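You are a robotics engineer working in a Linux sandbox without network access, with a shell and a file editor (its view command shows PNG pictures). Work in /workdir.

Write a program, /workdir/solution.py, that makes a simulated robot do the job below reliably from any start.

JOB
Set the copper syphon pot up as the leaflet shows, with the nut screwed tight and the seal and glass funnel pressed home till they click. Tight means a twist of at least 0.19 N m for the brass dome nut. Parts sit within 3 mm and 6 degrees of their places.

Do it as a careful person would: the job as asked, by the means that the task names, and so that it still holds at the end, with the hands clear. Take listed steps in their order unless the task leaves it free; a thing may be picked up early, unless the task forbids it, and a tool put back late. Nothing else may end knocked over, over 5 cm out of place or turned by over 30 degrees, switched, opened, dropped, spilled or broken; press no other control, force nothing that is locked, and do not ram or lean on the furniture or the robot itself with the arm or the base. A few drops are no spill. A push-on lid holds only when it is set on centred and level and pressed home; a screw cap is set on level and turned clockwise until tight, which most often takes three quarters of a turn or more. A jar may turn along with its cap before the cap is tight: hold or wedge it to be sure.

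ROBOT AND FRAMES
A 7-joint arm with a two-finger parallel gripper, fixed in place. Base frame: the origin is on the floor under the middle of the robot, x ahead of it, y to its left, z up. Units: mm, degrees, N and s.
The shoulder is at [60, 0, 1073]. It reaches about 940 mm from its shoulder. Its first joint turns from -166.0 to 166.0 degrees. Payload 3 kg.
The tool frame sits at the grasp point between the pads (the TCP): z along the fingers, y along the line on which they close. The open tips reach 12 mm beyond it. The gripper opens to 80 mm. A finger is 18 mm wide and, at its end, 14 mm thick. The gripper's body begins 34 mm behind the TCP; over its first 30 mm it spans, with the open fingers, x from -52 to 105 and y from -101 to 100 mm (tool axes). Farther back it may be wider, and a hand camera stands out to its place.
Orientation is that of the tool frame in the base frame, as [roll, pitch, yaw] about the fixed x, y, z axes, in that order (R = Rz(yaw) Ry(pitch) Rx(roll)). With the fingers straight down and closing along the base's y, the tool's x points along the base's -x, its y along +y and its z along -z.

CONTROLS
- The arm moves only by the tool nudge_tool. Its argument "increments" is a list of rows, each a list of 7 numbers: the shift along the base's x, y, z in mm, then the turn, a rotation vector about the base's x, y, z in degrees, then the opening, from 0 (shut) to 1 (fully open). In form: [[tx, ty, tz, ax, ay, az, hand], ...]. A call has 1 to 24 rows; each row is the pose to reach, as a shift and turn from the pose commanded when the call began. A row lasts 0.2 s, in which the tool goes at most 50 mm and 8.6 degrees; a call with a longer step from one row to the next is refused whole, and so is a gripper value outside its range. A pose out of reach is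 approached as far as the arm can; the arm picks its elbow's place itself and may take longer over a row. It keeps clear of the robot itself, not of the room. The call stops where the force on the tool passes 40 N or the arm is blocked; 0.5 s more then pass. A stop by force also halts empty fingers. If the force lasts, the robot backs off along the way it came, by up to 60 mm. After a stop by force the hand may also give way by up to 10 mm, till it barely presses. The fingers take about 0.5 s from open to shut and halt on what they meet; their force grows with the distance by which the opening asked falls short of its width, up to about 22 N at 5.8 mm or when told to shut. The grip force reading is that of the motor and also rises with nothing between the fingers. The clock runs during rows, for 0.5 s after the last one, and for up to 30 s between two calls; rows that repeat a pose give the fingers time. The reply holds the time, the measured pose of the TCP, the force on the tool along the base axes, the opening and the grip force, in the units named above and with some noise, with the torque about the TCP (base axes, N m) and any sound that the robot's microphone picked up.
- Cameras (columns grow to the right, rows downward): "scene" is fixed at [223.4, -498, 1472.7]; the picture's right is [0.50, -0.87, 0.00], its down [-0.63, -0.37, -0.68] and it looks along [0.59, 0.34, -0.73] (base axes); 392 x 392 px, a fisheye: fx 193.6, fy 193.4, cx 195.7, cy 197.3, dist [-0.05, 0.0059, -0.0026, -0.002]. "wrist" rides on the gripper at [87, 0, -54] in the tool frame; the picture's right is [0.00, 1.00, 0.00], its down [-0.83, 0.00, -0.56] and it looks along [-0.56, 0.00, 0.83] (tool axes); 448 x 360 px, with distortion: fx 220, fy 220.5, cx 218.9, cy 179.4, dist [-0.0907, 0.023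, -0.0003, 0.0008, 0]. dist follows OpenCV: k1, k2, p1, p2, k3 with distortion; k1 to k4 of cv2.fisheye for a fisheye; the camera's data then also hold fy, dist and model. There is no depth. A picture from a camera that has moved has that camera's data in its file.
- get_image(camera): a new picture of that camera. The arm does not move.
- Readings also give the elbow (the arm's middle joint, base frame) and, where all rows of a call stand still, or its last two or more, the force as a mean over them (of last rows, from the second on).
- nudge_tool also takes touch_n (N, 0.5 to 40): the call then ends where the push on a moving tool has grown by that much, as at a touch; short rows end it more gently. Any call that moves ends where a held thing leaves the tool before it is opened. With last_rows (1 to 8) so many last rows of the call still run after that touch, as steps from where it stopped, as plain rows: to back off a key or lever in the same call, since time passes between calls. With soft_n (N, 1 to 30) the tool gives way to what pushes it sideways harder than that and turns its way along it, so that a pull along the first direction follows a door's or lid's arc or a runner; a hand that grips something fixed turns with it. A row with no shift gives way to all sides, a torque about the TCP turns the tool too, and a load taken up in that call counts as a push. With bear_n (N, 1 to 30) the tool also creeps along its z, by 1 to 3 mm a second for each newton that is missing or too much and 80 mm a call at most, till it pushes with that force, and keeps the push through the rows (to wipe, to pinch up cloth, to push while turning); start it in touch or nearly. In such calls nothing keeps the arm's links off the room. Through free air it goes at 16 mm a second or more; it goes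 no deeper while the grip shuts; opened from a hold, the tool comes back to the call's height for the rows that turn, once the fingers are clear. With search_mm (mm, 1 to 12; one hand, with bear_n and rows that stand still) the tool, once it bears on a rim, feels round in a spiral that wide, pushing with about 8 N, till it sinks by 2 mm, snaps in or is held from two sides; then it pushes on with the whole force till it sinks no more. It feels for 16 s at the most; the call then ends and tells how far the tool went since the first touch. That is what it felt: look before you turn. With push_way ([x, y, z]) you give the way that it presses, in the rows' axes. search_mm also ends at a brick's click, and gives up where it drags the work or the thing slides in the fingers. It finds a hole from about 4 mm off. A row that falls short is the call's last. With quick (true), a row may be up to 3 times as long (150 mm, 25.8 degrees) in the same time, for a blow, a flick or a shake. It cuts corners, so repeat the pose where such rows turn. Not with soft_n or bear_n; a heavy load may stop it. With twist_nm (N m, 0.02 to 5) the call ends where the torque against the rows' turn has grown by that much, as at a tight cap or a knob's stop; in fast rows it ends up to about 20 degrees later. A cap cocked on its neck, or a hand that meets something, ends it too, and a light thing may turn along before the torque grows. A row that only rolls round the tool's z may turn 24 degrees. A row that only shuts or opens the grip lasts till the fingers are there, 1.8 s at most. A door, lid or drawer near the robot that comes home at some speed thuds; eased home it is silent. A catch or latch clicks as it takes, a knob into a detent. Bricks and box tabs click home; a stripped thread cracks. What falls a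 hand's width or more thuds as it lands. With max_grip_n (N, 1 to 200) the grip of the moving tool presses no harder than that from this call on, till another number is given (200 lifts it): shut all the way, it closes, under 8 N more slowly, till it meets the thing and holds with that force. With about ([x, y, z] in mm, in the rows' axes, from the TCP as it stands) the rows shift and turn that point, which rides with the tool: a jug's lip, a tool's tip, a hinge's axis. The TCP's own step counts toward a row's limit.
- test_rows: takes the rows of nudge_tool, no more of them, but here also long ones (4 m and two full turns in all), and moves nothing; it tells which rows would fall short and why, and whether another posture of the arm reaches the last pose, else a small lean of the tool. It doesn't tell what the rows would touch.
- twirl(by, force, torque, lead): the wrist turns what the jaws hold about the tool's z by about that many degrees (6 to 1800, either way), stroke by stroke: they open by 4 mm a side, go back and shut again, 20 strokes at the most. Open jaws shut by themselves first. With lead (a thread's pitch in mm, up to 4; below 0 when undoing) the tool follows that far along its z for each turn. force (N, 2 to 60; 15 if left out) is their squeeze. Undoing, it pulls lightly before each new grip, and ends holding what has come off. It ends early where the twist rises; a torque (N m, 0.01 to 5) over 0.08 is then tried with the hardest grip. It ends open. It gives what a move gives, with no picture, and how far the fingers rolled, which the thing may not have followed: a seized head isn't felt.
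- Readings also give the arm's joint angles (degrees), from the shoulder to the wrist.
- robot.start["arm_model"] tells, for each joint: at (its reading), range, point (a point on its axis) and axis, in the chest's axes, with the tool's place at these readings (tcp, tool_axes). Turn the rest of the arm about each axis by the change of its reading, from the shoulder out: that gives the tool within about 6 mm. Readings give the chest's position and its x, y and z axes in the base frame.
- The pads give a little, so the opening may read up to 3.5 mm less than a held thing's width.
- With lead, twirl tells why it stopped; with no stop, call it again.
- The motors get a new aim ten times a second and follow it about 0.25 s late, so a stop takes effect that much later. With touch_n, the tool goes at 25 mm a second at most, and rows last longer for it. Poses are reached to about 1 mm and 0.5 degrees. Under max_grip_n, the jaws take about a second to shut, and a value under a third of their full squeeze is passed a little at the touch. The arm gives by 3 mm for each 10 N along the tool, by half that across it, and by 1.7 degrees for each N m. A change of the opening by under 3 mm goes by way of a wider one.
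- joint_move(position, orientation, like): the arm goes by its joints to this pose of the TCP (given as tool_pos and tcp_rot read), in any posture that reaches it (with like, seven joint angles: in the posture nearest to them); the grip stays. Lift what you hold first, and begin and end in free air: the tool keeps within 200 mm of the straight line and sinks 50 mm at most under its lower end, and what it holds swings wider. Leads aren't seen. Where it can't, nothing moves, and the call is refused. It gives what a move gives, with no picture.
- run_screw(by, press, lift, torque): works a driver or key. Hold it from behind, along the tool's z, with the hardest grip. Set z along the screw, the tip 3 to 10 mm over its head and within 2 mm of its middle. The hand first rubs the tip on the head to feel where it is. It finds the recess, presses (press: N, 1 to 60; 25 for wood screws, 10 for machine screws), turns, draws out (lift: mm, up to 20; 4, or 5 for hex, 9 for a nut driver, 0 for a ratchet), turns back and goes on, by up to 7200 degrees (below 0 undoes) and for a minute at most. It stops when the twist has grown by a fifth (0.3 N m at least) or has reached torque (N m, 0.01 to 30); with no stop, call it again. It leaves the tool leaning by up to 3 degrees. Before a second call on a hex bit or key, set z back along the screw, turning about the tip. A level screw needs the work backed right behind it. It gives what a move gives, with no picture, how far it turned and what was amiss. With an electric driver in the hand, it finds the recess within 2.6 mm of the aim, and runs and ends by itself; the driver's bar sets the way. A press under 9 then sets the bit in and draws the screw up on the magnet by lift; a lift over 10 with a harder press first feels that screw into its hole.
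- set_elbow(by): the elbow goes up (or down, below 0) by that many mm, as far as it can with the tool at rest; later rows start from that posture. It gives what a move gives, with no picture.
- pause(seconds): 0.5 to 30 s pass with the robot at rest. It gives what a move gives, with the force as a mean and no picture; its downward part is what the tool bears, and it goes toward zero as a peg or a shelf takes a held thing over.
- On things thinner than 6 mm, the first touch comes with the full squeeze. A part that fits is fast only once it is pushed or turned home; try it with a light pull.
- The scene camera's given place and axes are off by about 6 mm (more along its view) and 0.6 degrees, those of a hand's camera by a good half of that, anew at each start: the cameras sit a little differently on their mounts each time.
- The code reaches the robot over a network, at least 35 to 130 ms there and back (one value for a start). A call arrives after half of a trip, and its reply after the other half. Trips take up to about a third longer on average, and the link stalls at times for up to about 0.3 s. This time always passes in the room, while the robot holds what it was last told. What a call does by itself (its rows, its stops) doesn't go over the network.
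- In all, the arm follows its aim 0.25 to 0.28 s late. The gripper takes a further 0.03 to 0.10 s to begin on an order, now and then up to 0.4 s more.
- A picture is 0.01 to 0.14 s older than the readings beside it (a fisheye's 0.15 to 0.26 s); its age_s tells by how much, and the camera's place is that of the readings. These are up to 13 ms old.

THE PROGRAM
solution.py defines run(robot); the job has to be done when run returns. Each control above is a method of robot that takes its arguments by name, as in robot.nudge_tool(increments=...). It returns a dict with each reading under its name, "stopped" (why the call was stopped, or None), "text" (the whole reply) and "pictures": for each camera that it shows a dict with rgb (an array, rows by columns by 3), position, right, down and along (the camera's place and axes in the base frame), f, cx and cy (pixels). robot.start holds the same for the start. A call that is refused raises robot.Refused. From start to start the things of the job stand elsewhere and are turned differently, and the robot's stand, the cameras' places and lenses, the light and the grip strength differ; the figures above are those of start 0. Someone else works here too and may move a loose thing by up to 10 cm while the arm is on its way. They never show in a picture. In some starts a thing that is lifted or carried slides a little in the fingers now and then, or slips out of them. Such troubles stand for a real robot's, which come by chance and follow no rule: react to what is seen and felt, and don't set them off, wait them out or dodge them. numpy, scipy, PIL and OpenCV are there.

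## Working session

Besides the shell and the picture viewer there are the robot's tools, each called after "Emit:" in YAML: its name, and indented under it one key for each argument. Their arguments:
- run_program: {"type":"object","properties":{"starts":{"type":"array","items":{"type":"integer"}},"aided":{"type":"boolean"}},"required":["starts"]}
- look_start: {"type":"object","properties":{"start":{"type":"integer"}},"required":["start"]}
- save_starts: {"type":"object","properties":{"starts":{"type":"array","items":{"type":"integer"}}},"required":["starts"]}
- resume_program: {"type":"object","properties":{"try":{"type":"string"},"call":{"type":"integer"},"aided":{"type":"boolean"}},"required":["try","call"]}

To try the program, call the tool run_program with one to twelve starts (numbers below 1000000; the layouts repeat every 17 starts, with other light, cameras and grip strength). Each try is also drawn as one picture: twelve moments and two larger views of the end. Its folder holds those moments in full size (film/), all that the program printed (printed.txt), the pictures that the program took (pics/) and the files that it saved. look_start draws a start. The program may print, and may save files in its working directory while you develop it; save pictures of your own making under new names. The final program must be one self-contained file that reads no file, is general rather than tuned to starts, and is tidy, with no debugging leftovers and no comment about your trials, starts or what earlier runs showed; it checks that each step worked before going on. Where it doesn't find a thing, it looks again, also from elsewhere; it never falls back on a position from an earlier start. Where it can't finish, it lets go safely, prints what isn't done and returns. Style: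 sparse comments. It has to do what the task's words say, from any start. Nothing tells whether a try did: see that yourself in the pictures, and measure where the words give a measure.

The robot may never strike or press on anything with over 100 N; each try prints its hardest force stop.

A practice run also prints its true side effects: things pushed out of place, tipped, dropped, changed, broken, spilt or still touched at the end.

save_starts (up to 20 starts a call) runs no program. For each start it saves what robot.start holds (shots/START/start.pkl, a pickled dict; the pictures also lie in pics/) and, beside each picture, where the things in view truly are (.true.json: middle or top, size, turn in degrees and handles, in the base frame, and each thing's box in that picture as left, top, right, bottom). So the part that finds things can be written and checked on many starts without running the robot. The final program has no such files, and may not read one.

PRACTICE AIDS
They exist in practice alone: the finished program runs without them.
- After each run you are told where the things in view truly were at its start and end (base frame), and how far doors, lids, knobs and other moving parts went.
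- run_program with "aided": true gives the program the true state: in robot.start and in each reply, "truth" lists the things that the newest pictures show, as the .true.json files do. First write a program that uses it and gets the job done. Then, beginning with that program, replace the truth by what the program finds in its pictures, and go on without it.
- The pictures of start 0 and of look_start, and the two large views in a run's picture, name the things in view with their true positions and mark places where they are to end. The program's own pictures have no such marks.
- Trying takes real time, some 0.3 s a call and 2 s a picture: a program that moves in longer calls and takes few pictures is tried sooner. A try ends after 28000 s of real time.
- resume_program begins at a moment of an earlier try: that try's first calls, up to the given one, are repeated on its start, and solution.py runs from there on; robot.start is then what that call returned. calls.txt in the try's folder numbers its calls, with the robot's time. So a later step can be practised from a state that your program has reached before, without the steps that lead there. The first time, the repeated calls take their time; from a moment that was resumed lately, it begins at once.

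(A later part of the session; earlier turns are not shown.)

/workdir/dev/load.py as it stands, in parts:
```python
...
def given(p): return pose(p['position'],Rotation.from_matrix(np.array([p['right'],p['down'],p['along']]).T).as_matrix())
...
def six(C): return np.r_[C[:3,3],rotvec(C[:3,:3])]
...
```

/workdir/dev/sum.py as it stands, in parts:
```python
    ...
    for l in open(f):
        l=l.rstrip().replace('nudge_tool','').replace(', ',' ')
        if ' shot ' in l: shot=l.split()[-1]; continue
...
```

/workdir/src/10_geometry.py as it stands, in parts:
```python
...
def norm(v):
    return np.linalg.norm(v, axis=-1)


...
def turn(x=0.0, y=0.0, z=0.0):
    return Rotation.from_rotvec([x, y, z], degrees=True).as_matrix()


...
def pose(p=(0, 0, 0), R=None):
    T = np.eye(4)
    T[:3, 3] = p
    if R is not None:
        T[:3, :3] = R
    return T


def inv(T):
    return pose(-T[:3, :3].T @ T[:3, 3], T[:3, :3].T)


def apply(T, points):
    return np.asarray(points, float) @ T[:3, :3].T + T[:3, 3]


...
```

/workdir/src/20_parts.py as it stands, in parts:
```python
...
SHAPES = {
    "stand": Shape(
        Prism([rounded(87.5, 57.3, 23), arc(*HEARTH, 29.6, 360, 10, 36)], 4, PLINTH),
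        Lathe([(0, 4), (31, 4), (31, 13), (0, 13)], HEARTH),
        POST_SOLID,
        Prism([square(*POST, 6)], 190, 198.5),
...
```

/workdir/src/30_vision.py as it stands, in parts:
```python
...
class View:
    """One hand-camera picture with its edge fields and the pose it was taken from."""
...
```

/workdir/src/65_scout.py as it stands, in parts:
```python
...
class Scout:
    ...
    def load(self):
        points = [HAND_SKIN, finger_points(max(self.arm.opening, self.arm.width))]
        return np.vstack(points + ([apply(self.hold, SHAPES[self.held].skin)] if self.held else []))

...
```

Emit:
run_program:
  starts: [2,3,4,5,6,7,8,9]
  aided: true

```text
start 2: the program ran to its end; ended at 983 s after 550 calls; force stops 0; side effects: none; picture: runs/023_start2/film.png
truly, at the start (base frame, mm): copper spirit burner middle [621.0, 385.0, 769.0], turned -47.0 degrees; white wick holder middle [360.0, 691.0, 775.0], turned -28.0 degrees; steel snuffer middle [508.0, 354.0, 761.0], turned -40.0 degrees; steel windscreen middle [648.0, 289.0, 777.0], turned -8.0 degrees; copper fork arm middle [334.0, 552.0, 754.0], turned -34.0 degrees; collared glass globe middle [436.0, 676.0, 818.0], turned -28.0 degrees; white cloth filter middle [294.0, 733.0, 803.0], turned -28.0 degrees; copper syphon lid middle [692.0, 439.0, 764.0], turned -54.0 degrees; round handled stirrer middle [418.0, 740.0, 823.0], turned -28.0 degrees; brass dome nut middle [407.0, 473.0, 761.0], turned -68.0 degrees; red rubber seal middle [567.0, 338.0, 760.0], turned -50.0 degrees; small glass funnel middle [363.0, 751.0, 877.0], turned -28.0 degrees; walnut syphon stand middle [535.0, 493.0, 854.0], turned -45.0 degrees
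truly, at the end (base frame, mm): steel windscreen middle [550.0, 480.0, 814.0], turned 55.0 degrees; copper fork arm middle [524.0, 503.0, 944.0], turned -46.0 degrees; collared glass globe middle [548.0, 480.0, 905.0], turned -72.0 degrees; white cloth filter middle [547.0, 480.0, 1025.0], turned -59.0 degrees; copper syphon lid middle [548.0, 480.0, 1089.0], turned -101.0 degrees; brass dome nut middle [494.0, 534.0, 960.0], turned -83.0 degrees; red rubber seal middle [548.0, 480.0, 960.0], turned -62.0 degrees; small glass funnel middle [548.0, 480.0, 977.0], turned -46.0 degrees
The syphon pot is set up.

start 3: the program ran to its end; ended at 176 s after 83 calls; force stops 0; side effects: vac wick is still touched; picture: runs/023_start3/film.png
truly, at the start (base frame, mm): copper spirit burner middle [643.0, 399.0, 769.0], turned -59.0 degrees; steel snuffer middle [453.0, 361.0, 761.0], turned -23.0 degrees; steel windscreen middle [628.0, 264.0, 777.0], turned -45.0 degrees; copper fork arm middle [362.0, 567.0, 754.0], turned -34.0 degrees; collared glass globe middle [435.0, 694.0, 818.0], turned -32.0 degrees; copper syphon lid middle [765.0, 347.0, 764.0], turned -41.0 degrees; round handled stirrer middle [422.0, 759.0, 823.0], turned -32.0 degrees; brass dome nut middle [453.0, 429.0, 761.0], turned -74.0 degrees; red rubber seal middle [516.0, 313.0, 760.0], turned -29.0 degrees; small glass funnel middle [368.0, 774.0, 877.0], turned -32.0 degrees
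truly, at the end (base frame, mm): copper spirit burner middle [549.0, 480.0, 782.0], turned 124.0 degrees; white wick holder middle [325.0, 665.0, 833.0], turned -32.0 degrees; steel windscreen middle [628.0, 264.0, 777.0], turned -45.0 degrees; copper fork arm middle [362.0, 567.0, 754.0], turned -34.0 degrees; collared glass globe middle [435.0, 694.0, 818.0], turned -32.0 degrees; white cloth filter middle [298.0, 761.0, 803.0], turned -32.0 degrees; copper syphon lid middle [765.0, 347.0, 764.0], turned -41.0 degrees; round handled stirrer middle [422.0, 759.0, 823.0], turned -32.0 degrees; red rubber seal middle [516.0, 313.0, 760.0], turned -29.0 degrees; small glass funnel middle [368.0, 774.0, 877.0], turned -32.0 degrees; beech drying board middle [391.0, 736.0, 810.0], turned -32.0 degrees; walnut syphon stand middle [535.0, 493.0, 854.0], turned -45.0 degrees; vacuum flask middle [678.0, 835.0, 876.0], turned -45.0 degrees; flask cup middle [678.0, 835.0, 982.0], turned -45.0 degrees
wick holder: no clear way
wick holder: no clear way
wick holder: no clear way
wick holder: no clear way
Stopped: the wick holder would not go in its place. Not done: wick holder, snuffer, windscreen, fork arm, nut, globe, seal, funnel, filter, lid, stirrer.

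start 4: the program ran to its end; ended at 254 s after 131 calls; force stops 0; side effects: none; picture: runs/023_start4/film.png
truly, at the start (base frame, mm): copper spirit burner middle [623.0, 389.0, 769.0], turned -45.0 degrees; steel snuffer middle [423.0, 458.0, 761.0], turned -57.0 degrees; steel windscreen middle [632.0, 269.0, 777.0], turned -53.0 degrees; copper fork arm middle [338.0, 560.0, 754.0], turned -49.0 degrees; collared glass globe middle [475.0, 696.0, 818.0], turned -15.0 degrees; white cloth filter middle [324.0, 720.0, 803.0], turned -15.0 degrees; copper syphon lid middle [766.0, 356.0, 764.0], turned -55.0 degrees; brass dome nut middle [454.0, 404.0, 761.0], turned -42.0 degrees; red rubber seal middle [516.0, 356.0, 760.0], turned -29.0 degrees; small glass funnel middle [387.0, 753.0, 877.0], turned -15.0 degrees
truly, at the end (base frame, mm): copper spirit burner middle [548.0, 479.0, 782.0], turned 150.0 degrees; white wick holder middle [398.0, 694.0, 775.0], turned -15.0 degrees; steel snuffer middle [423.0, 458.0, 761.0], turned -57.0 degrees; steel windscreen middle [632.0, 269.0, 777.0], turned -53.0 degrees; copper fork arm middle [338.0, 560.0, 754.0], turned -49.0 degrees; collared glass globe middle [475.0, 696.0, 818.0], turned -15.0 degrees; white cloth filter middle [324.0, 720.0, 803.0], turned -15.0 degrees; copper syphon lid middle [766.0, 356.0, 764.0], turned -55.0 degrees; round handled stirrer middle [443.0, 754.0, 823.0], turned -15.0 degrees; brass dome nut middle [454.0, 404.0, 761.0], turned -42.0 degrees; red rubber seal middle [516.0, 356.0, 760.0], turned -29.0 degrees; small glass funnel middle [387.0, 753.0, 877.0], turned -15.0 degrees; beech drying board middle [420.0, 723.0, 810.0], turned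 -15.0 degrees; flask cup middle [679.0, 834.0, 982.0], turned -45.0 degrees; walnut syphon stand middle [535.0, 493.0, 854.0], turned -45.0 degrees
wick holder: no clear way
wick holder: no clear way
wick holder: no clear way
wick holder: no clear way
Stopped: the wick holder would not go in its place. Not done: wick holder, snuffer, windscreen, fork arm, nut, globe, seal, funnel, filter, lid, stirrer.

start 5: the program ran to its end; ended at 931 s after 546 calls; force stops 0; side effects: vac seal is still touched; picture: runs/023_start5/film.png
truly, at the start (base frame, mm): copper spirit burner middle [642.0, 405.0, 769.0], turned -43.0 degrees; steel snuffer middle [518.0, 357.0, 761.0], turned -22.0 degrees; steel windscreen middle [654.0, 280.0, 777.0], turned -60.0 degrees; copper fork arm middle [300.0, 578.0, 754.0], turned -67.0 degrees; collared glass globe middle [450.0, 703.0, 818.0], turned -24.0 degrees; white cloth filter middle [305.0, 749.0, 803.0], turned -24.0 degrees; copper syphon lid middle [780.0, 361.0, 764.0], turned -26.0 degrees; round handled stirrer middle [428.0, 765.0, 823.0], turned -24.0 degrees; brass dome nut middle [403.0, 438.0, 761.0], turned -62.0 degrees; red rubber seal middle [472.0, 397.0, 760.0], turned -57.0 degrees; small glass funnel middle [372.0, 772.0, 877.0], turned -24.0 degrees; walnut syphon stand middle [535.0, 493.0, 854.0], turned -45.0 degrees
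truly, at the end (base frame, mm): copper spirit burner middle [548.0, 483.0, 782.0], turned 141.0 degrees; white wick holder middle [548.0, 482.0, 806.0], turned -19.0 degrees; steel snuffer middle [547.0, 482.0, 822.0], turned 42.0 degrees; steel windscreen middle [548.0, 483.0, 814.0], turned 5.0 degrees; copper fork arm middle [522.0, 503.0, 944.0], turned -47.0 degrees; collared glass globe middle [545.0, 478.0, 905.0], turned -70.0 degrees; white cloth filter middle [305.0, 749.0, 803.0], turned -24.0 degrees; copper syphon lid middle [780.0, 361.0, 764.0], turned -26.0 degrees; round handled stirrer middle [427.0, 765.0, 823.0], turned -24.0 degrees; brass dome nut middle [493.0, 535.0, 960.0], turned -91.0 degrees; red rubber seal middle [544.0, 479.0, 990.0], turned -68.0 degrees; small glass funnel middle [372.0, 772.0, 877.0], turned -24.0 degrees; walnut syphon stand middle [535.0, 494.0, 854.0], turned -44.0 degrees; leaflet middle [855.0, 526.0, 883.0], turned -43.0 degrees; flask cup middle [678.0, 835.0, 982.0], turned -45.0 degrees; beech drying board middle [400.0, 738.0, 810.0], turned -24.0 degrees
seal: the fingers did not close on it
seal: it does not click home
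seal: it does not click home
seal: it does not click home
Stopped: the seal would not go in its place. Not done: seal, funnel, filter, lid, stirrer.

start 6: the program ran to its end; ended at 1077 s after 623 calls; force stops 0; side effects: none; picture: runs/023_start6/film.png
truly, at the start (base frame, mm): copper spirit burner middle [646.0, 405.0, 769.0], turned -23.0 degrees; white wick holder middle [343.0, 703.0, 775.0], turned -47.0 degrees; steel snuffer middle [477.0, 387.0, 761.0], turned -12.0 degrees; steel windscreen middle [734.0, 279.0, 777.0], turned -54.0 degrees; copper fork arm middle [340.0, 538.0, 754.0], turned -24.0 degrees; collared glass globe middle [409.0, 664.0, 818.0], turned -47.0 degrees; white cloth filter middle [294.0, 764.0, 803.0], turned -47.0 degrees; copper syphon lid middle [772.0, 365.0, 764.0], turned -42.0 degrees; round handled stirrer middle [413.0, 730.0, 823.0], turned -47.0 degrees; brass dome nut middle [423.0, 421.0, 761.0], turned -56.0 degrees; red rubber seal middle [578.0, 317.0, 760.0], turned -60.0 degrees; small glass funnel middle [365.0, 759.0, 877.0], turned -47.0 degrees
truly, at the end (base frame, mm): copper spirit burner middle [548.0, 481.0, 782.0], turned 40.0 degrees; steel windscreen middle [549.0, 481.0, 814.0], turned 9.0 degrees; copper fork arm middle [523.0, 503.0, 944.0], turned -46.0 degrees; collared glass globe middle [546.0, 480.0, 905.0], turned -71.0 degrees; white cloth filter middle [546.0, 480.0, 1026.0], turned -71.0 degrees; copper syphon lid middle [546.0, 479.0, 1090.0], turned -32.0 degrees; brass dome nut middle [493.0, 534.0, 960.0], turned -84.0 degrees; red rubber seal middle [546.0, 480.0, 961.0], turned -61.0 degrees; small glass funnel middle [546.0, 480.0,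 978.0], turned -72.0 degrees
stirrer: it does not sit in its place
The syphon pot is set up.

start 7: the program ran to its end; ended at 923 s after 450 calls; force stops 0; side effects: none; picture: runs/023_start7/film.png
truly, at the start (base frame, mm): copper spirit burner middle [646.0, 394.0, 769.0], turned -43.0 degrees; white wick holder middle [344.0, 713.0, 775.0], turned -38.0 degrees; steel snuffer middle [441.0, 369.0, 761.0], turned -9.0 degrees; steel windscreen middle [658.0, 264.0, 777.0], turned -52.0 degrees; copper fork arm middle [332.0, 563.0, 754.0], turned -42.0 degrees; collared glass globe middle [416.0, 685.0, 818.0], turned -38.0 degrees; white cloth filter middle [286.0, 766.0, 803.0], turned -38.0 degrees; copper syphon lid middle [782.0, 377.0, 764.0], turned -41.0 degrees; round handled stirrer middle [409.0, 751.0, 823.0], turned -38.0 degrees; brass dome nut middle [389.0, 468.0, 761.0], turned -17.0 degrees; red rubber seal middle [592.0, 340.0, 760.0], turned -49.0 degrees; small glass funnel middle [357.0, 772.0, 877.0], turned -38.0 degrees
truly, at the end (base frame, mm): copper spirit burner middle [555.0, 491.0, 782.0], turned 34.0 degrees; white wick holder middle [556.0, 491.0, 806.0], turned -43.0 degrees; steel snuffer middle [557.0, 491.0, 822.0], turned 32.0 degrees; steel windscreen middle [556.0, 492.0, 814.0], turned 1.0 degrees; copper fork arm middle [535.0, 518.0, 944.0], turned -57.0 degrees; collared glass globe middle [416.0, 685.0, 818.0], turned -38.0 degrees; white cloth filter middle [286.0, 766.0, 803.0], turned -38.0 degrees; copper syphon lid middle [782.0, 377.0, 764.0], turned -41.0 degrees; round handled stirrer middle [409.0, 751.0, 823.0], turned -38.0 degrees; brass dome nut middle [511.0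, 554.0, 960.0], turned -45.0 degrees; red rubber seal middle [592.0, 340.0, 760.0], turned -49.0 degrees; small glass funnel middle [357.0, 772.0, 877.0], turned -38.0 degrees; walnut syphon stand middle [544.0, 506.0, 854.0], turned -55.0 degrees; flask cup middle [679.0, 834.0, 982.0], turned -45.0 degrees; beech drying board middle [376.0, 731.0, 810.0], turned -38.0 degrees; vacuum flask middle [679.0, 834.0, 876.0], turned -45.0 degrees
fork arm: it slipped out of the fingers
nut: it does not get tight
nut: it does not get tight
nut: it does not get tight
nut: it does not get tight
Stopped: the nut would not go in its place. Not done: nut, globe, seal, funnel, filter, lid, stirrer.

start 8: the program ran to its end; ended at 1202 s after 697 calls; force stops 0; side effects: none; picture: runs/023_start8/film.png
truly, at the start (base frame, mm): copper spirit burner middle [636.0, 381.0, 769.0], turned -43.0 degrees; white wick holder middle [406.0, 698.0, 775.0], turned -36.0 degrees; steel snuffer middle [430.0, 434.0, 761.0], turned -40.0 degrees; steel windscreen middle [690.0, 311.0, 777.0], turned -24.0 degrees; copper fork arm middle [351.0, 620.0, 754.0], turned -36.0 degrees; collared glass globe middle [479.0, 672.0, 818.0], turned -36.0 degrees; white cloth filter middle [347.0, 749.0, 803.0], turned -36.0 degrees; copper syphon lid middle [747.0, 387.0, 764.0], turned -45.0 degrees; round handled stirrer middle [470.0, 738.0, 823.0], turned -36.0 degrees; brass dome nut middle [410.0, 545.0, 761.0], turned -50.0 degrees; red rubber seal middle [483.0, 375.0, 760.0], turned -40.0 degrees; small glass funnel middle [417.0, 757.0, 877.0], turned -36.0 degrees; walnut syphon stand middle [535.0, 493.0, 854.0], turned -45.0 degrees; beech drying board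 middle [438.0, 717.0, 810.0], turned -36.0 degrees
truly, at the end (base frame, mm): steel windscreen middle [549.0, 480.0, 814.0], turned 41.0 degrees; copper fork arm middle [523.0, 503.0, 944.0], turned -46.0 degrees; collared glass globe middle [545.0, 479.0, 905.0], turned -121.0 degrees; white cloth filter middle [545.0, 479.0, 1025.0], turned -57.0 degrees; copper syphon lid middle [545.0, 478.0, 1089.0], turned -31.0 degrees; brass dome nut middle [493.0, 534.0, 960.0], turned -91.0 degrees; red rubber seal middle [545.0, 479.0, 960.0], turned -38.0 degrees; small glass funnel middle [545.0, 479.0, 977.0], turned -57.0 degrees
seal: it does not click home
seal: it does not click home
stirrer: it does not go in
The syphon pot is set up.

start 9: the program ran to its end; ended at 458 s after 274 calls; force stops 0; side effects: none; picture: runs/023_start9/film.png
truly, at the start (base frame, mm): copper spirit burner middle [637.0, 380.0, 769.0], turned -49.0 degrees; white wick holder middle [407.0, 717.0, 775.0], turned -21.0 degrees; steel snuffer middle [484.0, 325.0, 761.0], turned -65.0 degrees; steel windscreen middle [697.0, 260.0, 777.0], turned -61.0 degrees; copper fork arm middle [339.0, 605.0, 754.0], turned -58.0 degrees; collared glass globe middle [484.0, 711.0, 818.0], turned -21.0 degrees; white cloth filter middle [336.0, 751.0, 803.0], turned -21.0 degrees; copper syphon lid middle [753.0, 369.0, 764.0], turned -43.0 degrees; round handled stirrer middle [458.0, 772.0, 823.0], turned -21.0 degrees; brass dome nut middle [473.0, 423.0, 761.0], turned -62.0 degrees; red rubber seal middle [583.0, 295.0, 760.0], turned -42.0 degrees; small glass funnel middle [402.0, 777.0, 877.0], turned -21.0 degrees; walnut syphon stand middle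 [535.0, 493.0, 854.0], turned -45.0 degrees
truly, at the end (base frame, mm): copper spirit burner middle [541.0, 510.0, 796.0], turned 13.0 degrees; steel snuffer middle [482.0, 625.0, 761.0], turned -104.0 degrees; steel windscreen middle [534.0, 544.0, 796.0], turned 12.0 degrees; copper fork arm middle [531.0, 604.0, 764.0], turned -55.0 degrees; collared glass globe middle [484.0, 711.0, 818.0], turned -21.0 degrees; white cloth filter middle [336.0, 751.0, 803.0], turned -21.0 degrees; copper syphon lid middle [753.0, 369.0, 764.0], turned -43.0 degrees; round handled stirrer middle [458.0, 772.0, 823.0], turned -21.0 degrees; brass dome nut middle [473.0, 423.0, 761.0], turned -62.0 degrees; red rubber seal middle [583.0, 295.0, 760.0], turned -42.0 degrees; small glass funnel middle [402.0, 777.0, 877.0], turned -21.0 degrees; beech drying board middle [432.0, 744.0, 810.0], turned -21.0 degrees; flask cup middle [679.0, 834.0, 982.0], turned -45.0 degrees; walnut syphon stand middle [535.0, 493.0, 854.0], turned -45.0 degrees; vacuum flask middle [679.0, 834.0, 876.0], turned -45.0 degrees
windscreen: it slipped out of the fingers
fork arm: it slipped out of the fingers
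fork arm: there is no room to take hold
fork arm: there is no room to take hold
fork arm: there is no room to take hold
Stopped: the fork arm would not go in its place. Not done: fork arm, nut, globe, seal, funnel, filter, lid, stirrer.
```

```bash
cd /workdir && N=16 python3 dev/sum.py 023
```

```text
023_start2 real 997.68 cpu 130.32 fork ['-46.5/-46.0'] | The syphon pot is set up.
  fork arm place s34 [238] {'bear_n': 6 'search_mm': 3} [508.4 519.1 955.1] F [-1.26 -1.75 2.9] w 67.10 stopped in row 8: it sank and bears again or is held from two sides;
  lid place s68 [472] hold err [0.4 -1.8 -0.2] tilt 0.4/0 [9.9 -0.1 27.6] q 0.51 0.58 0.42 0.07
023_start3 real 367.29 cpu 81.72 fork  | Stopped: the wick holder would not go in its place. Not done
  wick holder RE s14 [77] == wick holder REGROUP no clear way t 165.00
  wick holder RE s15 [79] == wick holder REGROUP no clear way t 168.50
  wick holder RE s16 [81] == wick holder REGROUP no clear way t 172.10
  wick holder RE s17 [83] == wick holder REGROUP no clear way t 175.60
023_start4 real 398.81 cpu 95.71 fork  | Stopped: the wick holder would not go in its place. Not done
  wick holder RE s11 [78] == wick holder REGROUP no clear way t 160.90
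  wick holder RE s11 [79] SEEK wick holder
  wick holder RE s13 [92] == wick holder REGROUP no clear way t 186.20
  wick holder RE s13 [93] SEEK wick holder
  wick holder RE s15 [106] == wick holder REGROUP no clear way t 211.90
  wick holder RE s15 [107] SEEK wick holder
  wick holder RE s17 [120] == wick holder REGROUP no clear way t 237.30
  wick holder RE s17 [121] SEEK wick holder
023_start5 real 1040.52 cpu 103.38 fork ['-45.3/-45.0'] | Stopped: the seal would not go in its place. Not done: seal,
   s5 [20] see nut err [-1.7 -2.1 -0.9] tilt 0.0/0 q 0.21 0.47 0.39 0.21 0.27 0.18
   s5 [20] see snuffer err [-2.9 1.2 -0.4] tilt 0.0/0 q 0.41 0.10 0.22 0.20 0.08 0.06
  burner place s9 [46] hold err [-0.8 0.3 -0.2] tilt 1.1/1 [9.3 0.0 28.9] q 0.16 0.17 0.58 0.57 SLID 6.6
  snuffer place s21 [156] hold err [1.8 0.2 -1.1] tilt 0.6/0 [2.1 -0.0 16.5] q 0.62 0.66 0.07 0.08
  snuffer place s22 [159] hold err [0.4 1.9 -0.7] tilt 0.2/0 [2.1 0.0 16.5] q 0.61 0.62 0.15 0.15
  snuffer place s23 [171] hold err [-0.1 1.9 -0.4] tilt 0.2/0 [2.1 0.0 16.5] q 0.57 0.57 0.14 0.17
  nut place s39 [291] hold err [1.8 1.3 -1.4] tilt 0.0/0 [-1.6 -0.1 15.3] q 0.58 0.56 0.56 0.11
  nut place s40 [294] hold err [1.8 1.0 -0.7] tilt 0.1/0 [-1.6 -0.1 15.2] q 0.64 0.67 0.67 0.11
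  nut place s41 [307] hold err [1.3 1.7 -1.1] tilt 0.0/0 [-1.5 -0.1 15.1] q 0.55 0.57 0.14 0.13
  globe place s46 [355] onto err [-0.8 2.0 -0.5] tilt 0.0/0 yaw -45.4/-45.0 q 0.54
  seal REGROUP t s49 [397] == seal REGROUP the fingers did not close on it t 735.40
  seal REGROUP t s49 [399] SEEK seal
  seal REGROUP t s51 [405] see seal NONE q 0.02
  seal place s54 [418] hold err [1.8 1.2 -0.9] tilt 0.2/0 [-1.6 -0.1 23.2] q 0.55 0.60 0.19 0.21
  seal place s55 [421] hold err [1.2 1.4 -1.4] tilt 0.5/0 [-1.5 -0.1 23.2] q 0.60 0.65 0.28 0.26
  seal place s56 [427] hold err [1.8 1.3 -0.8] tilt 0.2/0 [-1.4 -0.1 23.1] q 0.62 0.65 0.30 0.27
023_start6 real 1034.17 cpu 116.91 fork ['-46.5/-47.0'] | The syphon pot is set up.
  lid place s71 [518] {'touch_n': 3} [546.9 479.7 1104.0] F [-0.1 -0.3 0.1] w 16.00 stopped in row 9: the force on the tool changed by as much as was aske pop
  stirrer pick s73 [526] see stirrer err [-0.2 3.6 -0.3] tilt 0.0/0 yaw -46.4/-47.0 q 0.72
  stirrer place s77 [555] {'bear_n': 6 'search_mm': 3} [611.8 468.2 900.6] F [-1.01 0.48 1.48] w 3.60 stopped in row 8: it sank and bears again or is held from two sides;
  stirrer REGROU s78 [560] == stirrer REGROUP it does not sit in its place t 966.50
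  stirrer REGROU s78 [561] SEEK stirrer
  stirrer place s85 [608] {'bear_n': 6 'search_mm': 3} [611.9 468.1 899.6] F [-0.3 -1.54 5.06] w 4.00
  stirrer place s86 [622] placed err [-1.9 2.3 -0.3] tilt 0.0/0 yaw -46.7/-47.0 off seat [-0.8 0.7 0.0] q 0.71
023_start7 real 837.60 cpu 93.95 fork  | Stopped: the nut would not go in its place. Not done: nut, g
  snuffer place s20 [143] hold err [1.8 1.1 0.3] tilt 0.0/0 [1.9 -0.1 15.7] q 0.64 0.66 0.15 0.05
  snuffer place s21 [146] hold err [0.3 2.0 -0.5] tilt 0.4/0 [1.9 -0.1 15.8] q 0.60 0.59 0.19 0.20
  snuffer place s22 [159] hold err [-0.3 2.1 -0.1] tilt 0.4/0 [1.9 -0.1 15.8] q 0.54 0.53 0.53 0.14
  fork arm pick s31 [230] {} [315.4 578.3 809.3] F [-1.0 0.4 1.1] w 0.00 stopped in row 6: the held thing left the tool; the commanded pose is
  fork arm REGRO s31 [230] == fork arm REGROUP it slipped out of the fingers t 354.30
  fork arm REGRO s31 [231] SEEK fork arm
  nut REGROUP it s44 [338] == nut REGROUP it does not get tight t 754.90
  nut place s47 [356] hold err [0.5 0.1 6.4] tilt 0.8/0 [-1.5 0.1 28.1] q 0.03 0.20 0.19 0.23 SLID 9.8
  nut place s48 [363] hold err [0.6 -0.0 8.7] tilt 0.1/0 [-1.7 0.5 36.4] q 0.09 0.18 0.18 0.19 SLID 8.3
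  nut place s49 [370] hold err [0.7 -0.4 9.1] tilt 0.8/0 [-1.6 1.2 43.7] q 0.06 0.14 0.14 0.16 SLID 7.3
  nut REGROUP it s49 [381] == nut REGROUP it does not get tight t 831.30
  nut place s50 [384] hold err [-9.1 -12.0 5.1] tilt 6.4/0 [-6.3 0.4 41.9] q 0.00 0.28 0.07 0.04 SLID 5.1
  nut place s51 [387] hold err [-8.4 -14.5 22.2] tilt 1.8/0 [-8.5 0.4 49.5] q 0.18 0.25 0.25 0.27 SLID 7.9
  nut place s51 [387] stand [535.2 492.9] err [-4.8 -11.1 2.1] tilt 0.0/0 yaw -45.0/-52.0 q 0.24
  nut place s52 [397] hold err [-9.6 -14.4 16.2] tilt 1.9/0 [-9.9 -0.1 49.4] q 0.12 0.31 0.26 0.23
  nut place s52 [397] stand [535.2 492.9] err [-4.8 -11.1 2.1] tilt 0.0/0 yaw -45.0/-52.0 q 0.26
023_start8 real 1210.26 cpu 119.43 fork ['-45.7/-46.0'] | The syphon pot is set up.
   s5 [20] see nut err [-1.3 -1.7 -0.3] tilt 0.0/0 q 0.30 0.50 0.32 0.06 0.23 0.28
  snuffer place s21 [122] hold err [-0.1 2.6 -0.2] tilt 0.1/1 [1.6 -0.0 16.4] q 0.51 0.53 0.15 0.14
  snuffer place s22 [131] hold err [0.6 1.9 -0.7] tilt 0.1/1 [1.7 -0.1 16.4] q 0.53 0.54 0.15 0.19
  fork arm place s35 [227] placed err [1.8 -0.8 8.1] tilt 0.0/16 yaw -45.0/-45.0 off seat [0.8 -0.1 0.0] q
  nut pick s36 [230] see nut NONE q 0.01
  nut pick s36 [230] SEEK nut
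  nut pick s38 [236] see nut NONE q 0.01
  seal REGROUP i s55 [398] == seal REGROUP it does not click home t 765.50
  seal REGROUP i s58 [442] == seal REGROUP it does not click home t 823.30
  stirrer place s83 [641] hold err [-3.5 -0.7 -0.6] tilt 1.0/4 yaw 5.1/4.0 [97.0 -0.1 91.2] q 0.62 0.65 0.62 0.60
  stirrer place s84 [646] hold err [2.5 -1.8 -0.7] tilt 0.1/5 yaw 136.3/135.0 [97.0 -0.2 91.1] q 0.55 0.58 0.57 0.57
  stirrer place s85 [658] hold err [1.9 -2.4 -0.3] tilt 0.1/5 yaw 136.1/135.0 [96.9 -0.2 91.2] q 0.59 0.61 0.58 0.58
  stirrer place s85 [666] {'bear_n': 6 'search_mm': 3} [615.0 466.6 907.0] F [-0.03 -0.44 2.26] w 3.60 stopped in row 8: it sank and bears again or is held from two sides;
  stirrer REGROU s85 [666] == stirrer REGROUP it does not go in t 1155.00
  stirrer place s86 [669] hold err [2.4 -3.5 -0.9] tilt 0.1/4 yaw 136.2/135.0 [96.9 -0.0 91.2] q 0.60 0.64 0.61 0.61
  stirrer place s87 [672] hold err [2.5 -3.3 -0.7] tilt 0.1/4 yaw 135.9/135.0 [97.0 -0.1 91.1] q 0.58 0.62 0.59 0.58
023_start9 real 553.75 cpu 109.61 fork  | Stopped: the fork arm would not go in its place. Not done: f
  windscreen pla s26 [160] hold err [13.1 -7.7 37.0] tilt 2.5/0 [13.7 -0.0 47.8] q 0.05 0.07 0.11 0.08
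  windscreen pla s26 [161] {} [697.0 260.4 836.7] F [0.1 0.1 -0.2] w 0.00 stopped in row 1: the held thing left the tool; the commanded pose is
  windscreen REG s26 [161] == windscreen REGROUP it slipped out of the fingers t 276.50
  windscreen REG s26 [162] SEEK windscreen
  windscreen REG s28 [168] see windscreen err [4.2 -2.4 0.1] tilt 0.0/0 q 0.42
  windscreen pic s29 [171] see windscreen err [2.9 -1.9 0.1] tilt 0.0/0 q 0.37
  windscreen pla s31 [184] hold err [0.0 -0.3 0.0] tilt 0.2/0 [12.8 -0.0 43.5] q 0.62 0.63 0.62 0.19 SLID 4.4
  fork arm place s38 [236] {'touch_n': 3} [508.0 519.3 980.4] F [-0.5 1.0 0.2] w 0.00 stopped in row 3: the held thing left the tool; the commanded pose is
  fork arm REGRO s38 [236] == fork arm REGROUP it slipped out of the fingers t 376.90
  fork arm REGRO s38 [238] SEEK fork arm
  fork arm REGRO s40 [244] see fork arm NONE q 0.01
  fork arm REGRO s40 [244] see fork arm NONE q 0.25 0.19 0.19 0.25 0.14 0.14 0.24 0.18
  fork arm REGRO s41 [248] see fork arm NONE q 0.01
  fork arm REGRO s41 [248] see fork arm NONE q 0.22 0.18 0.20 0.18 0.31 0.21 0.28 0.23
  fork arm REGRO s42 [252] see fork arm NONE q 0.01
  fork arm REGRO s42 [252] see fork arm err [3.6 0.5 -9.5] tilt 0.0/156 yaw -58.7/-55.0 q 0.23 0.18 0.29 0.20 0.19 0.32 0.39 0.23
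```

```bash
cd /workdir && f(){ grep -v "  shot" runs/023_start$1/log.txt | sed 's/nudge_tool//; s/, / /g; s/stopped in row//' | grep -A$3 -m1 -E "$2" | cut -c1-160; echo; }; f 7 "depth 7|depth 8" 10 | tail -9; grep -h table runs/02[23]*/log.txt | cut -c1-60; f 5 "seal place" 22 | tail -13; python3 - <<'E'
exec(open('/workdir/dev/load.py').read())
cal=pickle.load(open('/workdir/tmp/cal.pkl','rb'))
for f in sorted(glob.glob('/workdir/runs/02[23]*/shots.pkl')):
    s=int(f.split('start')[1].split('/')[0]); S=pickle.load(open(f,'rb')); print(s,six(inv(cal[s])@S[-1]['mount']),end=' ')
    last=None
    for x in S:
        if x['held'] and x['held'] in x['truth'] and x['truth'][x['held']]['name'] in x['fresh']:
            t=x['truth'][x['held']]; c=(np.array(t['centre'])-x['p'])@x['R']
            if last is not None and last[0]==x['held'] and norm(c-last[1])>2: print('|',x['held'][:5],x['name'].split()[-1],(c-last[1]).round(),t['tilt'],end=' ')
            last=x['held'],c
        else: last=None
    print()
E
```

```text
[328]     {'bear_n': 5} [494.0 533.8 971.1] F [-0.21 -0.2 4.23] w 24.70   
[329]     {'bear_n': 6} [494.2 533.7 970.9] F [-0.7 -0.7 4.3] w 24.70   
[335]    twirl {'by': 1700 'force': 20 'torque': 0.26 'lead': 1.25} [493.8 534.0 966.5] F [-0.08 0.14 -0.08] w 39.50   1060.00
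[336]    twirl {'by': 1700 'force': 20 'torque': 0.26 'lead': 1.25} [493.1 534.9 962.4] F [-0.09 0.2 -0.13] w 40.20   1080.00
[337]    twirl {'by': 1700 'force': 20 'torque': 0.26 'lead': 1.25} [494.3 533.9 961.6] F [-0.02 -0.05 -0.18] w 39.40   900.00
[338]    twirl {'by': 1700 'force': 20 'torque': 0.26 'lead': 1.25} [493.9 534.1 960.5] F [0.13 -0.48 0.21] w 40.20   900.00
[338] == nut REGROUP it does not get tight t 754.90
[339] == nut place t 759.70

[20] table 750.57 err [0.2, -0.4, 3.2] tilt 0.0/0 yaw -45.2/
[20] table 750.24 err [0.3, -0.3, 2.8] tilt 0.0/0 yaw -45.1/
[20] table 751.01 err [-0.0, -0.4, 3.6] tilt 0.0/0 yaw -45.1
[20] table 750.54 err [-0.0, -0.0, 3.1] tilt 0.0/0 yaw -45.1
[20] table 749.85 err [0.1, -0.1, 2.4] tilt 0.0/0 yaw -44.6/
[20] table 749.07 err [0.0, 0.2, 1.7] tilt 0.0/0 yaw -45.2/-
[20] table 749.70 err [0.1, -0.0, 2.3] tilt 0.0/0 yaw -44.9/
[20] table 749.53 err [0.2, -0.2, 2.1] tilt 0.0/0 yaw -45.0/
[20] table 749.68 err [0.6, 0.5, 2.3] tilt 0.0/0 yaw -43.9/-
[20] table 750.10 err [0.2, -0.3, 2.7] tilt 0.0/0 yaw -45.1/
[431]     {'bear_n': 5} [546.5 480.6 973.3] F [-0.12 -0.34 4.82] w 40.10   
[431] depth 1.04 off [1.0 0.4]
[438] depth after 1.13
[439]     {'bear_n': 9} [546.8 479.0 973.3] F [-1.06 -1.18 8.22] w 40.10   
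[439] depth 1.03 off [1.2 -1.2]
[446] depth after 1.13
[447]     {'bear_n': 14} [546.8 480.5 973.3] F [-1.59 -1.95 12.69] w 40.10   
[456] == seal REGROUP it does not click home t 818.80
[457] == seal place t 820.20
[459] hold err [1.9 1.1 -1.5] tilt 0.4/0 [-1.3 -0.1 23.1] q 0.64 0.66 0.30 0.25
[462] hold err [1.8 0.5 -1.1] tilt 0.1/1 [-1.3 -0.1 23.0] q 0.63 0.66 0.28 0.27
[462] stand [534.7 494.0] err [-0.3 0.0 1.7] tilt 0.0/0 yaw -44.1/-44.0 q 0.62

0 [ 0.08 -0.03  0.01 -0.01 -0.05 -0.01] | filte place [-1. -1.  3.] 1 
1 [-0.03 -0.03  0.02 -0.02  0.02  0.  ] 
2 [-0.02  0.01  0.01  0.01  0.01 -0.01] 
3 [-0.01 -0.07  0.05 -0.05 -0.   -0.01] 
4 [-0.13  0.05 -0.03  0.04  0.05 -0.04] 
5 [-0.04  0.07 -0.04  0.05  0.02 -0.01] | burne place [ 2. -0.  6.] 1 
6 [-0.22 -0.08  0.05 -0.06  0.07 -0.08] 
7 [ 0.03  0.04 -0.02  0.03 -0.04 -0.02] | nut place [-1.  1. 30.] 0 | nut place [0. 0. 2.] 0 | nut place [ -0.  -1. -12.] 0 | nut place [-0.  1. 11.] 0 | nut place [-0.  1.  8.] 0 | nut place [-19.  -1.  -6.] 0 | nut place [-6.  2. 23.] 0 | nut place [-1. -1. -7.] 0 | nut place [-10.  -3.  12.] 0 | nut place [ -2. -13.  -5.] 0 | nut place [5. 0. 2.] 0 | nut place [ 3. -2.  6.] 0 
8 [-0.11  0.11 -0.06  0.09  0.04 -0.03] 
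9 [ 0.09 -0.04  0.02 -0.03 -0.04  0.02] | wick  place [-2.  0.  2.] 0 | winds place [20. 12. 37.] 0 
```

```bash
cd /workdir && cat >> dev/load.py <<'E'
def shots(run):
    S=pickle.load(open(glob.glob(f'/workdir/runs/{run}/shots.pkl')[0],'rb'))
    for x in S: x['tool']=pose(x['p'],x['R'])
    return S
def view_of(x,mount=None): return View(x['pic'],x['tool'],x['width'],x['mount'] if mount is None else mount)
def truth_of(x,n):
    t=x['truth'].get(n)
    if t is None or t['name'] not in x['fresh']: return None
    T=pose(np.array(t['centre'])-turn(z=t['yaw'])@SHAPES[n].middle,turn(z=t['yaw']))
    if n=='stand': T[2,3]=750
    return T
E
python3 - <<'E'
exec(open('/workdir/dev/load.py').read())
for r in ('023_start5','023_start8','023_start2'):
    S=shots(r); print(r,'given-vs-cal mount',six(inv(S[0]['mount'])@S[-1]['mount']))
    D={}
    for x in S:
        n=x['held']
        if n and truth_of(x,n) is not None and n!='stirrer':
            t=apply(inv(x['tool']),x['truth'][n]['centre']); e=apply(x['hold'],SHAPES[n].middle)
            D.setdefault(n,[]).append(np.r_[t,e-t])
    for n,d in D.items(): print('  ',n,np.mean(d,0)[1].round(1),'est-true',np.median(d,0)[3:].round(1),end=';')
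    print()
    d=np.array([(x['p']-(given(x['pic'])@inv(S[0]['mount']))[:3,3]) for x in S]); print('  reading - camera-derived',d.mean(0),d.std(0))
E
```

```text
023_start5 given-vs-cal mount [ 1.41 -0.44 -0.18  0.02  0.02  0.24]
   burner -0.0 est-true [-1.6  0.1  0.7];   wick holder -0.2 est-true [-1.1  0.1  0.5];   snuffer 0.2 est-true [-1.6 -0.3  1.3];   windscreen -0.3 est-true [-1.   0.2  1.1];   fork arm -23.0 est-true [-1.7 -0.   0.6];   nut 0.2 est-true [-2.1 -0.2  1.1];   globe -0.3 est-true [0.1 0.2 0.9];   seal -0.1 est-true [-1.9  0.   0.8];
  reading - camera-derived [-0.03  0.31  0.14] [0.42 0.3  0.18]
023_start8 given-vs-cal mount [ 5.21  1.27  2.2  -0.02  0.19 -0.29]
   burner 0.2 est-true [-1.2 -0.5  0.4];   wick holder -0.2 est-true [-0.8  0.1  0.1];   snuffer 0.2 est-true [-1.7 -0.3  0.8];   windscreen 0.2 est-true [-0.4 -0.3  0.3];   fork arm -23.2 est-true [-0.5 -0.2  0.5];   nut 0.1 est-true [-0.4 -0.2  0.2];   globe 0.0 est-true [ 0.4 -0.  -0. ];   seal 0.1 est-true [-0.3 -0.2  0.4];   funnel 0.3 est-true [-0.7 -0.3  0.3];   filter 0.2 est-true [-0.  -0.4  0.5];   lid -0.0 est-true [-0.3  0.   0.9];
  reading - camera-derived [-0.32  0.28 -0.  ] [0.32 0.28 0.24]
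023_start2 given-vs-cal mount [ 0.86 -3.74  0.53  0.01  0.42 -0.22]
   burner 0.0 est-true [-0.1  0.  -0.9];   wick holder 0.2 est-true [-0.5 -0.3 -0.8];   snuffer -0.2 est-true [ 0.2  0.2 -0.8];   windscreen 0.3 est-true [ 0.3 -0.3 -0.7];   fork arm -23.0 est-true [ 0.5  0.1 -0.6];   nut -0.1 est-true [ 0.5  0.  -1. ];   globe 0.4 est-true [ 1.  -0.2 -1.1];   seal -0.0 est-true [ 0.7  0.  -0.9];   funnel 0.2 est-true [ 0.7 -0.4 -1.5];   filter 0.0 est-true [ 0.1 -0.1 -0.7];   lid -0.1 est-true [ 0.8 -0.1 -0.7];
  reading - camera-derived [ 0.44  0.04 -0.06] [0.49 0.44 0.25]
```

```bash
cd /workdir && f(){ grep -v "  shot" runs/023_start$1/log.txt | sed 's/nudge_tool//; s/, / /g; s/stopped in row.*aske\?//' | sed -n "/$2/,/$3/p" | grep -E "touch_n|bear_n|depth [-0-9]|REGR|release" | cut -c1-130; echo; }; f 8 "seal place" "funnel pick"; f 5 "seal place" "REGROUP" | head -12;  for s in 2 6; do f $s "seal place" "funnel pick"; f $s "funnel place" "filter pick"; f $s "lid place" "stirrer pick"; done; python3 - <<'E'
exec(open('/workdir/dev/load.py').read())
for r in ('023_start8','023_start5'):
    for x in shots(r):
        if x['name']=='seal place' and 'globe' in x['truth']: print(x['call'],x['truth']['seal']['centre'],x['truth']['seal']['tilt'],x['truth']['globe']['centre'],x['truth']['globe']['tilt'],end=' | ') if x['truth']['seal']['centre'][2]<985 and x['truth']['seal']['centre'][2]>900 else 0
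    print()
E
```

```text
[371]     {'touch_n': 3} [545.2 479.0 973.3] F [-0.2 0.4 -0.3] w 40.20   
[371] depth 0.09 off [-0.2 -0.4]
[373]     {'bear_n': 5} [544.9 478.4 973.2] F [0.07 -0.16 3.89] w 40.20   
[373] depth -0.01 off [-0.5 -0.9]
[379]     {'bear_n': 9} [544.8 478.7 973.2] F [-1.0 -1.44 7.85] w 40.20   
[379] depth -0.01 off [-0.6 -0.6]
[389]     {'bear_n': 14} [545.0 478.2 973.1] F [-1.8 -1.62 12.77] w 40.20   
[398] == seal REGROUP it does not click home t 765.50
[415]     {'touch_n': 3} [545.0 478.7 974.1] F [1.2 0.7 2.2] w 40.20   
[415] depth 0.96 off [0.7 0.3]
[417]     {'bear_n': 5} [544.7 478.5 973.3] F [0.74 0.18 4.06] w 40.20   
[417] depth 0.16 off [0.4 0.0]
[425]     {'bear_n': 9} [544.5 478.1 973.1] F [-1.6 -1.37 8.14] w 40.20   
[425] depth -0.04 off [0.2 -0.3]
[433]     {'bear_n': 14} [545.8 478.2 973.3] F [-1.37 -0.68 13.11] w 40.20   
[442] == seal REGROUP it does not click home t 823.30
[459]     {'touch_n': 3} [544.7 478.2 974.3] F [-0.7 0.5 1.1] w 40.20   
[459] depth 1.22 off [0.5 0.7]
[463]     {'bear_n': 5} [545.1 478.5 973.3] F [-0.29 -0.45 4.07] w 40.20   
[463] depth 0.22 off [0.9 1.1]
[473]     {'bear_n': 9} [545.4 478.6 973.4] F [-0.67 -0.76 7.78] w 40.20   
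[473] depth 0.32 off [1.2 1.2]
[481]     {'bear_n': 14} [545.5 478.7 973.4] F [-0.92 -1.3 12.4] w 40.20   
[490] release 0.71

[429]     {'touch_n': 3} [546.4 480.8 973.3] F [0.1 0.5 -0.2] w 40.10   
[429] depth 1.03 off [0.8 0.6]
[431]     {'bear_n': 5} [546.5 480.6 973.3] F [-0.12 -0.34 4.82] w 40.10   
[431] depth 1.04 off [1.0 0.4]
[439]     {'bear_n': 9} [546.8 479.0 973.3] F [-1.06 -1.18 8.22] w 40.10   
[439] depth 1.03 off [1.2 -1.2]
[447]     {'bear_n': 14} [546.8 480.5 973.3] F [-1.59 -1.95 12.69] w 40.10   
[456] == seal REGROUP it does not click home t 818.80
[477]     {'touch_n': 3} [545.5 479.3 979.2] F [0.5 0.6 -0.7] w 40.10   
[477] depth 7.04 off [0.3 0.4]
[479]     {'bear_n': 5} [545.9 479.6 973.2] F [1.33 0.3 3.14] w 40.10   
[479] depth 1.04 off [0.8 0.7]
[368]     {'touch_n': 3} [547.0 478.7 974.6] F [-1.2 -0.4 -0.7] w 40.30  snap 
[369] release 0.38

[407]     {'touch_n': 3} [546.9 479.1 1074.1] F [-0.2 -0.4 0.1] w 71.80   
[407] depth 0.90 off [0.5 0.4]
[409]     {'bear_n': 5} [546.6 479.1 1073.0] F [-0.67 -1.0 3.18] w 71.80  snap 
[414] release -0.20

[494]     {'touch_n': 3} [547.5 478.8 1105.0] F [-0.1 0.3 1.1] w 15.80   
[494] depth 0.11 off [0.7 -0.4]
[495] release 0.41

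[384]     {'touch_n': 3} [546.0 478.7 973.9] F [-0.1 0.5 0.3] w 40.40  snap 
[385] release 0.03

[424]     {'touch_n': 3} [547.8 479.2 1072.2] F [-0.3 -0.8 0.9] w 71.60   
[424] depth 1.58 off [0.4 -0.1]
[426]     {'bear_n': 5} [547.1 479.0 1071.2] F [-0.57 -0.48 2.94] w 71.60  snap 
[431] release 0.78

[518]     {'touch_n': 3} [546.9 479.7 1104.0] F [-0.1 -0.3 0.1] w 16.00  pop 
[518] depth -0.35 off [0.8 0.7]
[519] release -0.35

368 [546.0, 480.0, 977.0] 0 [547.0, 480.0, 905.0] 0 | 413 [545.0, 479.0, 978.0] 1 [546.0, 479.0, 905.0] 0 | 457 [545.0, 478.0, 977.0] 1 [546.0, 478.0, 905.0] 0 | 493 [545.0, 479.0, 960.0] 0 [545.0, 479.0, 905.0] 0 | 
426 [546.0, 480.0, 977.0] 0 [547.0, 481.0, 905.0] 0 | 471 [545.0, 479.0, 976.0] 1 [547.0, 480.0, 905.0] 0 | 513 [545.0, 479.0, 977.0] 1 [546.0, 480.0, 905.0] 0 | 
```

```bash
cd /workdir && python3 - <<'E'
import pickle,numpy as np
def show(run,a,b):
    C=pickle.load(open(f'/workdir/runs/{run}/calls.pkl','rb'))
    for i in range(a,b):
        n,l,kw,r=C[i]
        if n=='get_image': continue
        print(i+1,n[:5],{k:v for k,v in kw.items() if k in('bear_n','touch_n')} or '',r['tool_pos'],r['tcp_rot'][:2],r.get('mean force',r['wrist_force']),r['moment'][:2],r.get('heard',''))
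show('023_start8',473,490); print(); show('023_start6',516,521); print(); show('023_start2',366,369)
for run in ('023_start6','023_start2'):
  for x in pickle.load(open(f'/workdir/runs/{run}/shots.pkl','rb')):
    if x['name'] in('lid place','filter place') : print(x['call'],[(x['truth'][n]['centre'],x['truth'][n]['tilt']) for n in('globe','funnel')],end=';')
  print()
E
```

```text
474 pause  [545.3, 478.5, 973.4] [179.9, 1.5] [-0.21, 0.04, 8.9] [0.01, 0.19] 
475 nudge  [545.4, 478.6, 973.4] [-180.0, 1.4] [-0.22, -0.82, 5.87] [0.06, 0.12] 
476 pause  [545.4, 478.6, 973.4] [-180.0, 1.4] [-0.58, -1.01, 6.19] [0.05, 0.13] 
477 nudge  [545.4, 478.6, 973.5] [-179.9, 1.4] [0.13, -0.37, 2.2] [0.01, 0.05] 
478 pause  [545.4, 478.6, 973.5] [-179.9, 1.4] [-0.13, -0.3, 2.88] [0.01, 0.07] 
479 nudge  [545.1, 477.9, 973.5] [-179.8, 1.4] [-0.2, 0.05, 0.7] [-0.01, 0.04] 
480 pause  [545.3, 477.9, 973.5] [-179.8, 1.4] [-0.41, -0.14, 0.3] [-0.03, 0.03] 
481 nudge {'bear_n': 14} [545.5, 478.7, 973.4] [179.9, 1.6] [-0.92, -1.3, 12.4] [0.05, 0.25] 
482 pause  [545.6, 478.7, 973.4] [179.9, 1.5] [-1.17, -1.03, 14.41] [0.04, 0.28] 
483 nudge  [545.7, 478.7, 973.4] [179.9, 1.5] [-0.09, 0.33, 8.35] [0.05, 0.18] 
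484 pause  [545.7, 478.7, 973.4] [180.0, 1.5] [-0.39, 0.49, 8.28] [-0.01, 0.16] 
485 nudge  [545.5, 478.6, 973.6] [-179.9, 1.3] [0.51, 1.29, 5.23] [-0.06, 0.15] snap
486 pause  [545.5, 478.6, 973.6] [-179.9, 1.3] [0.59, 1.27, 5.19] [-0.04, 0.19] 
487 nudge  [545.3, 478.1, 973.8] [-179.8, 1.3] [0.42, 1.2, 2.08] [-0.06, 0.12] 
488 pause  [545.3, 478.1, 973.8] [-179.8, 1.2] [0.33, 0.06, 2.75] [-0.07, 0.08] 
489 nudge  [545.3, 478.1, 973.8] [-179.8, 1.3] [0.67, 0.47, 0.38] [-0.03, 0.04] 
490 pause  [545.3, 478.1, 973.8] [-179.8, 1.3] [-0.04, 0.12, 0.15] [-0.01, 0.07] 

517 nudge  [547.3, 478.6, 1116.6] [179.9, 11.9] [-0.6, 0.0, -1.0] [0.02, -0.03] 
518 nudge {'touch_n': 3} [546.9, 479.7, 1104.0] [179.7, 12.6] [-0.1, -0.3, 0.1] [-0.03, -0.06] pop
519 pause  [546.9, 479.7, 1104.0] [179.7, 12.6] [0.06, 0.01, -0.2] [0.0, -0.03] 
520 nudge  [546.1, 479.4, 1104.4] [179.7, 12.6] [-0.09, 0.08, -0.02] [0.02, -0.02] 
521 nudge  [536.9, 471.3, 1158.8] [179.7, 12.6] [0.5, -0.3, 0.7] [-0.01, -0.01] 

368 nudge {'touch_n': 3} [547.0, 478.7, 974.6] [179.7, 0.8] [-1.2, -0.4, -0.7] [-0.03, 0.05] snap
369 pause  [547.0, 478.7, 974.6] [179.7, 0.8] [-1.19, -0.47, -1.27] [-0.03, 0.02] 
450 [([547.0, 479.0, 905.0], 0), ([547.0, 479.0, 977.0], 0)];454 [([547.0, 479.0, 905.0], 0), ([547.0, 479.0, 977.0], 0)];467 [([547.0, 479.0, 905.0], 0), ([547.0, 479.0, 977.0], 0)];474 [([546.0, 479.0, 905.0], 0), ([546.0, 479.0, 977.0], 0)];494 [([546.0, 479.0, 905.0], 0), ([546.0, 479.0, 977.0], 0)];498 [([546.0, 479.0, 905.0], 0), ([546.0, 479.0, 977.0], 0)];511 [([546.0, 479.0, 905.0], 0), ([546.0, 479.0, 977.0], 0)];522 [([546.0, 479.0, 905.0], 0), ([546.0, 479.0, 977.0], 0)];
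432 [([548.0, 480.0, 905.0], 0), ([548.0, 480.0, 977.0], 0)];436 [([548.0, 480.0, 905.0], 0), ([548.0, 480.0, 977.0], 0)];442 [([548.0, 480.0, 905.0], 0), ([548.0, 480.0, 977.0], 0)];451 [([548.0, 480.0, 905.0], 0), ([548.0, 480.0, 977.0], 0)];471 [([548.0, 480.0, 905.0], 0), ([548.0, 480.0, 977.0], 0)];475 [([548.0, 480.0, 905.0], 0), ([548.0, 480.0, 977.0], 0)];487 [([548.0, 480.0, 905.0], 0), ([548.0, 480.0, 977.0], 0)];498 [([548.0, 480.0, 905.0], 0), ([548.0, 480.0, 977.0], 0)];
```

```bash
cd /workdir && python3 - <<'E'
import pickle,numpy as np
C=pickle.load(open('/workdir/runs/023_start7/calls.pkl','rb'))
for i in range(333,338):
    r=C[i][3]; print(C[i][0],r['time_s'],r['tcp_rot'],r['text'].split('chest axes')[1].split('\n',1)[-1][:200].replace('\n',' | '))
for x in pickle.load(open('/workdir/runs/023_start7/shots.pkl','rb'))[43:47]: print(x['call'],[(x['truth'][n]['centre'],x['truth'][n]['yaw']) for n in('stand','nut','fork arm')])
import glob
for f in sorted(glob.glob('/workdir/runs/02[23]*/calls.pkl')):
    C=pickle.load(open(f,'rb')); print(f[14:25],max(c[3].get('grip_force',0) for c in C),[(c[3]['fingers rolled'],c[3]['strokes']) for c in C if c[0]=='twirl'][:4],end='; ')
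E
```

```text
pause 485.3 [-179.8, 0.0, 111.7] : [[1.0, 0.0, -0.0001], [0.0, 1.0, -0.0001], [0.0001, 0.0001, 1.0]]
twirl 553.5 [-179.8, -0.7, 130.9] fingers rolled: 1060.0 | strokes: 7
twirl 622.9 [180.0, 0.0, 130.3] fingers rolled: 1080.0 | strokes: 7
twirl 689.5 [179.9, -0.1, 130.4] fingers rolled: 900.0 | strokes: 6
twirl 754.9 [-180.0, 0.2, 130.4] fingers rolled: 900.0 | strokes: 6
301 [([535.0, 493.0, 854.0], -45.0), ([496.0, 532.0, 990.0], -14.0), ([524.0, 504.0, 936.0], -45.0)]
313 [([535.0, 493.0, 854.0], -45.0), ([495.0, 533.0, 977.0], -14.0), ([524.0, 504.0, 936.0], -45.0)]
340 [([535.0, 493.0, 854.0], -45.0), ([494.0, 534.0, 960.0], -35.0), ([523.0, 502.0, 944.0], -47.0)]
343 [([535.0, 493.0, 854.0], -45.0), ([494.0, 534.0, 960.0], -35.0), ([523.0, 502.0, 944.0], -47.0)]
022_start0/ 22.8 [(1060.0, 7), (1019.0, 8)]; 022_start1/ 34.8 [(1060.0, 7), (1080.0, 7), (227.0, 5)]; 023_start2/ 39.8 [(880.0, 6), (900.0, 6), (287.0, 4)]; 023_start3/ 40.4 []; 023_start4/ 27.5 []; 023_start5/ 38.8 [(880.0, 6), (900.0, 6), (296.0, 5)]; 023_start6/ 36.1 [(880.0, 6), (900.0, 6), (284.0, 5)]; 023_start7/ 27.7 [(1060.0, 7), (1080.0, 7), (900.0, 6), (900.0, 6)]; 023_start8/ 27.0 [(880.0, 6), (1080.0, 7), (85.0, 3)]; 023_start9/ 23.7 []; 
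```

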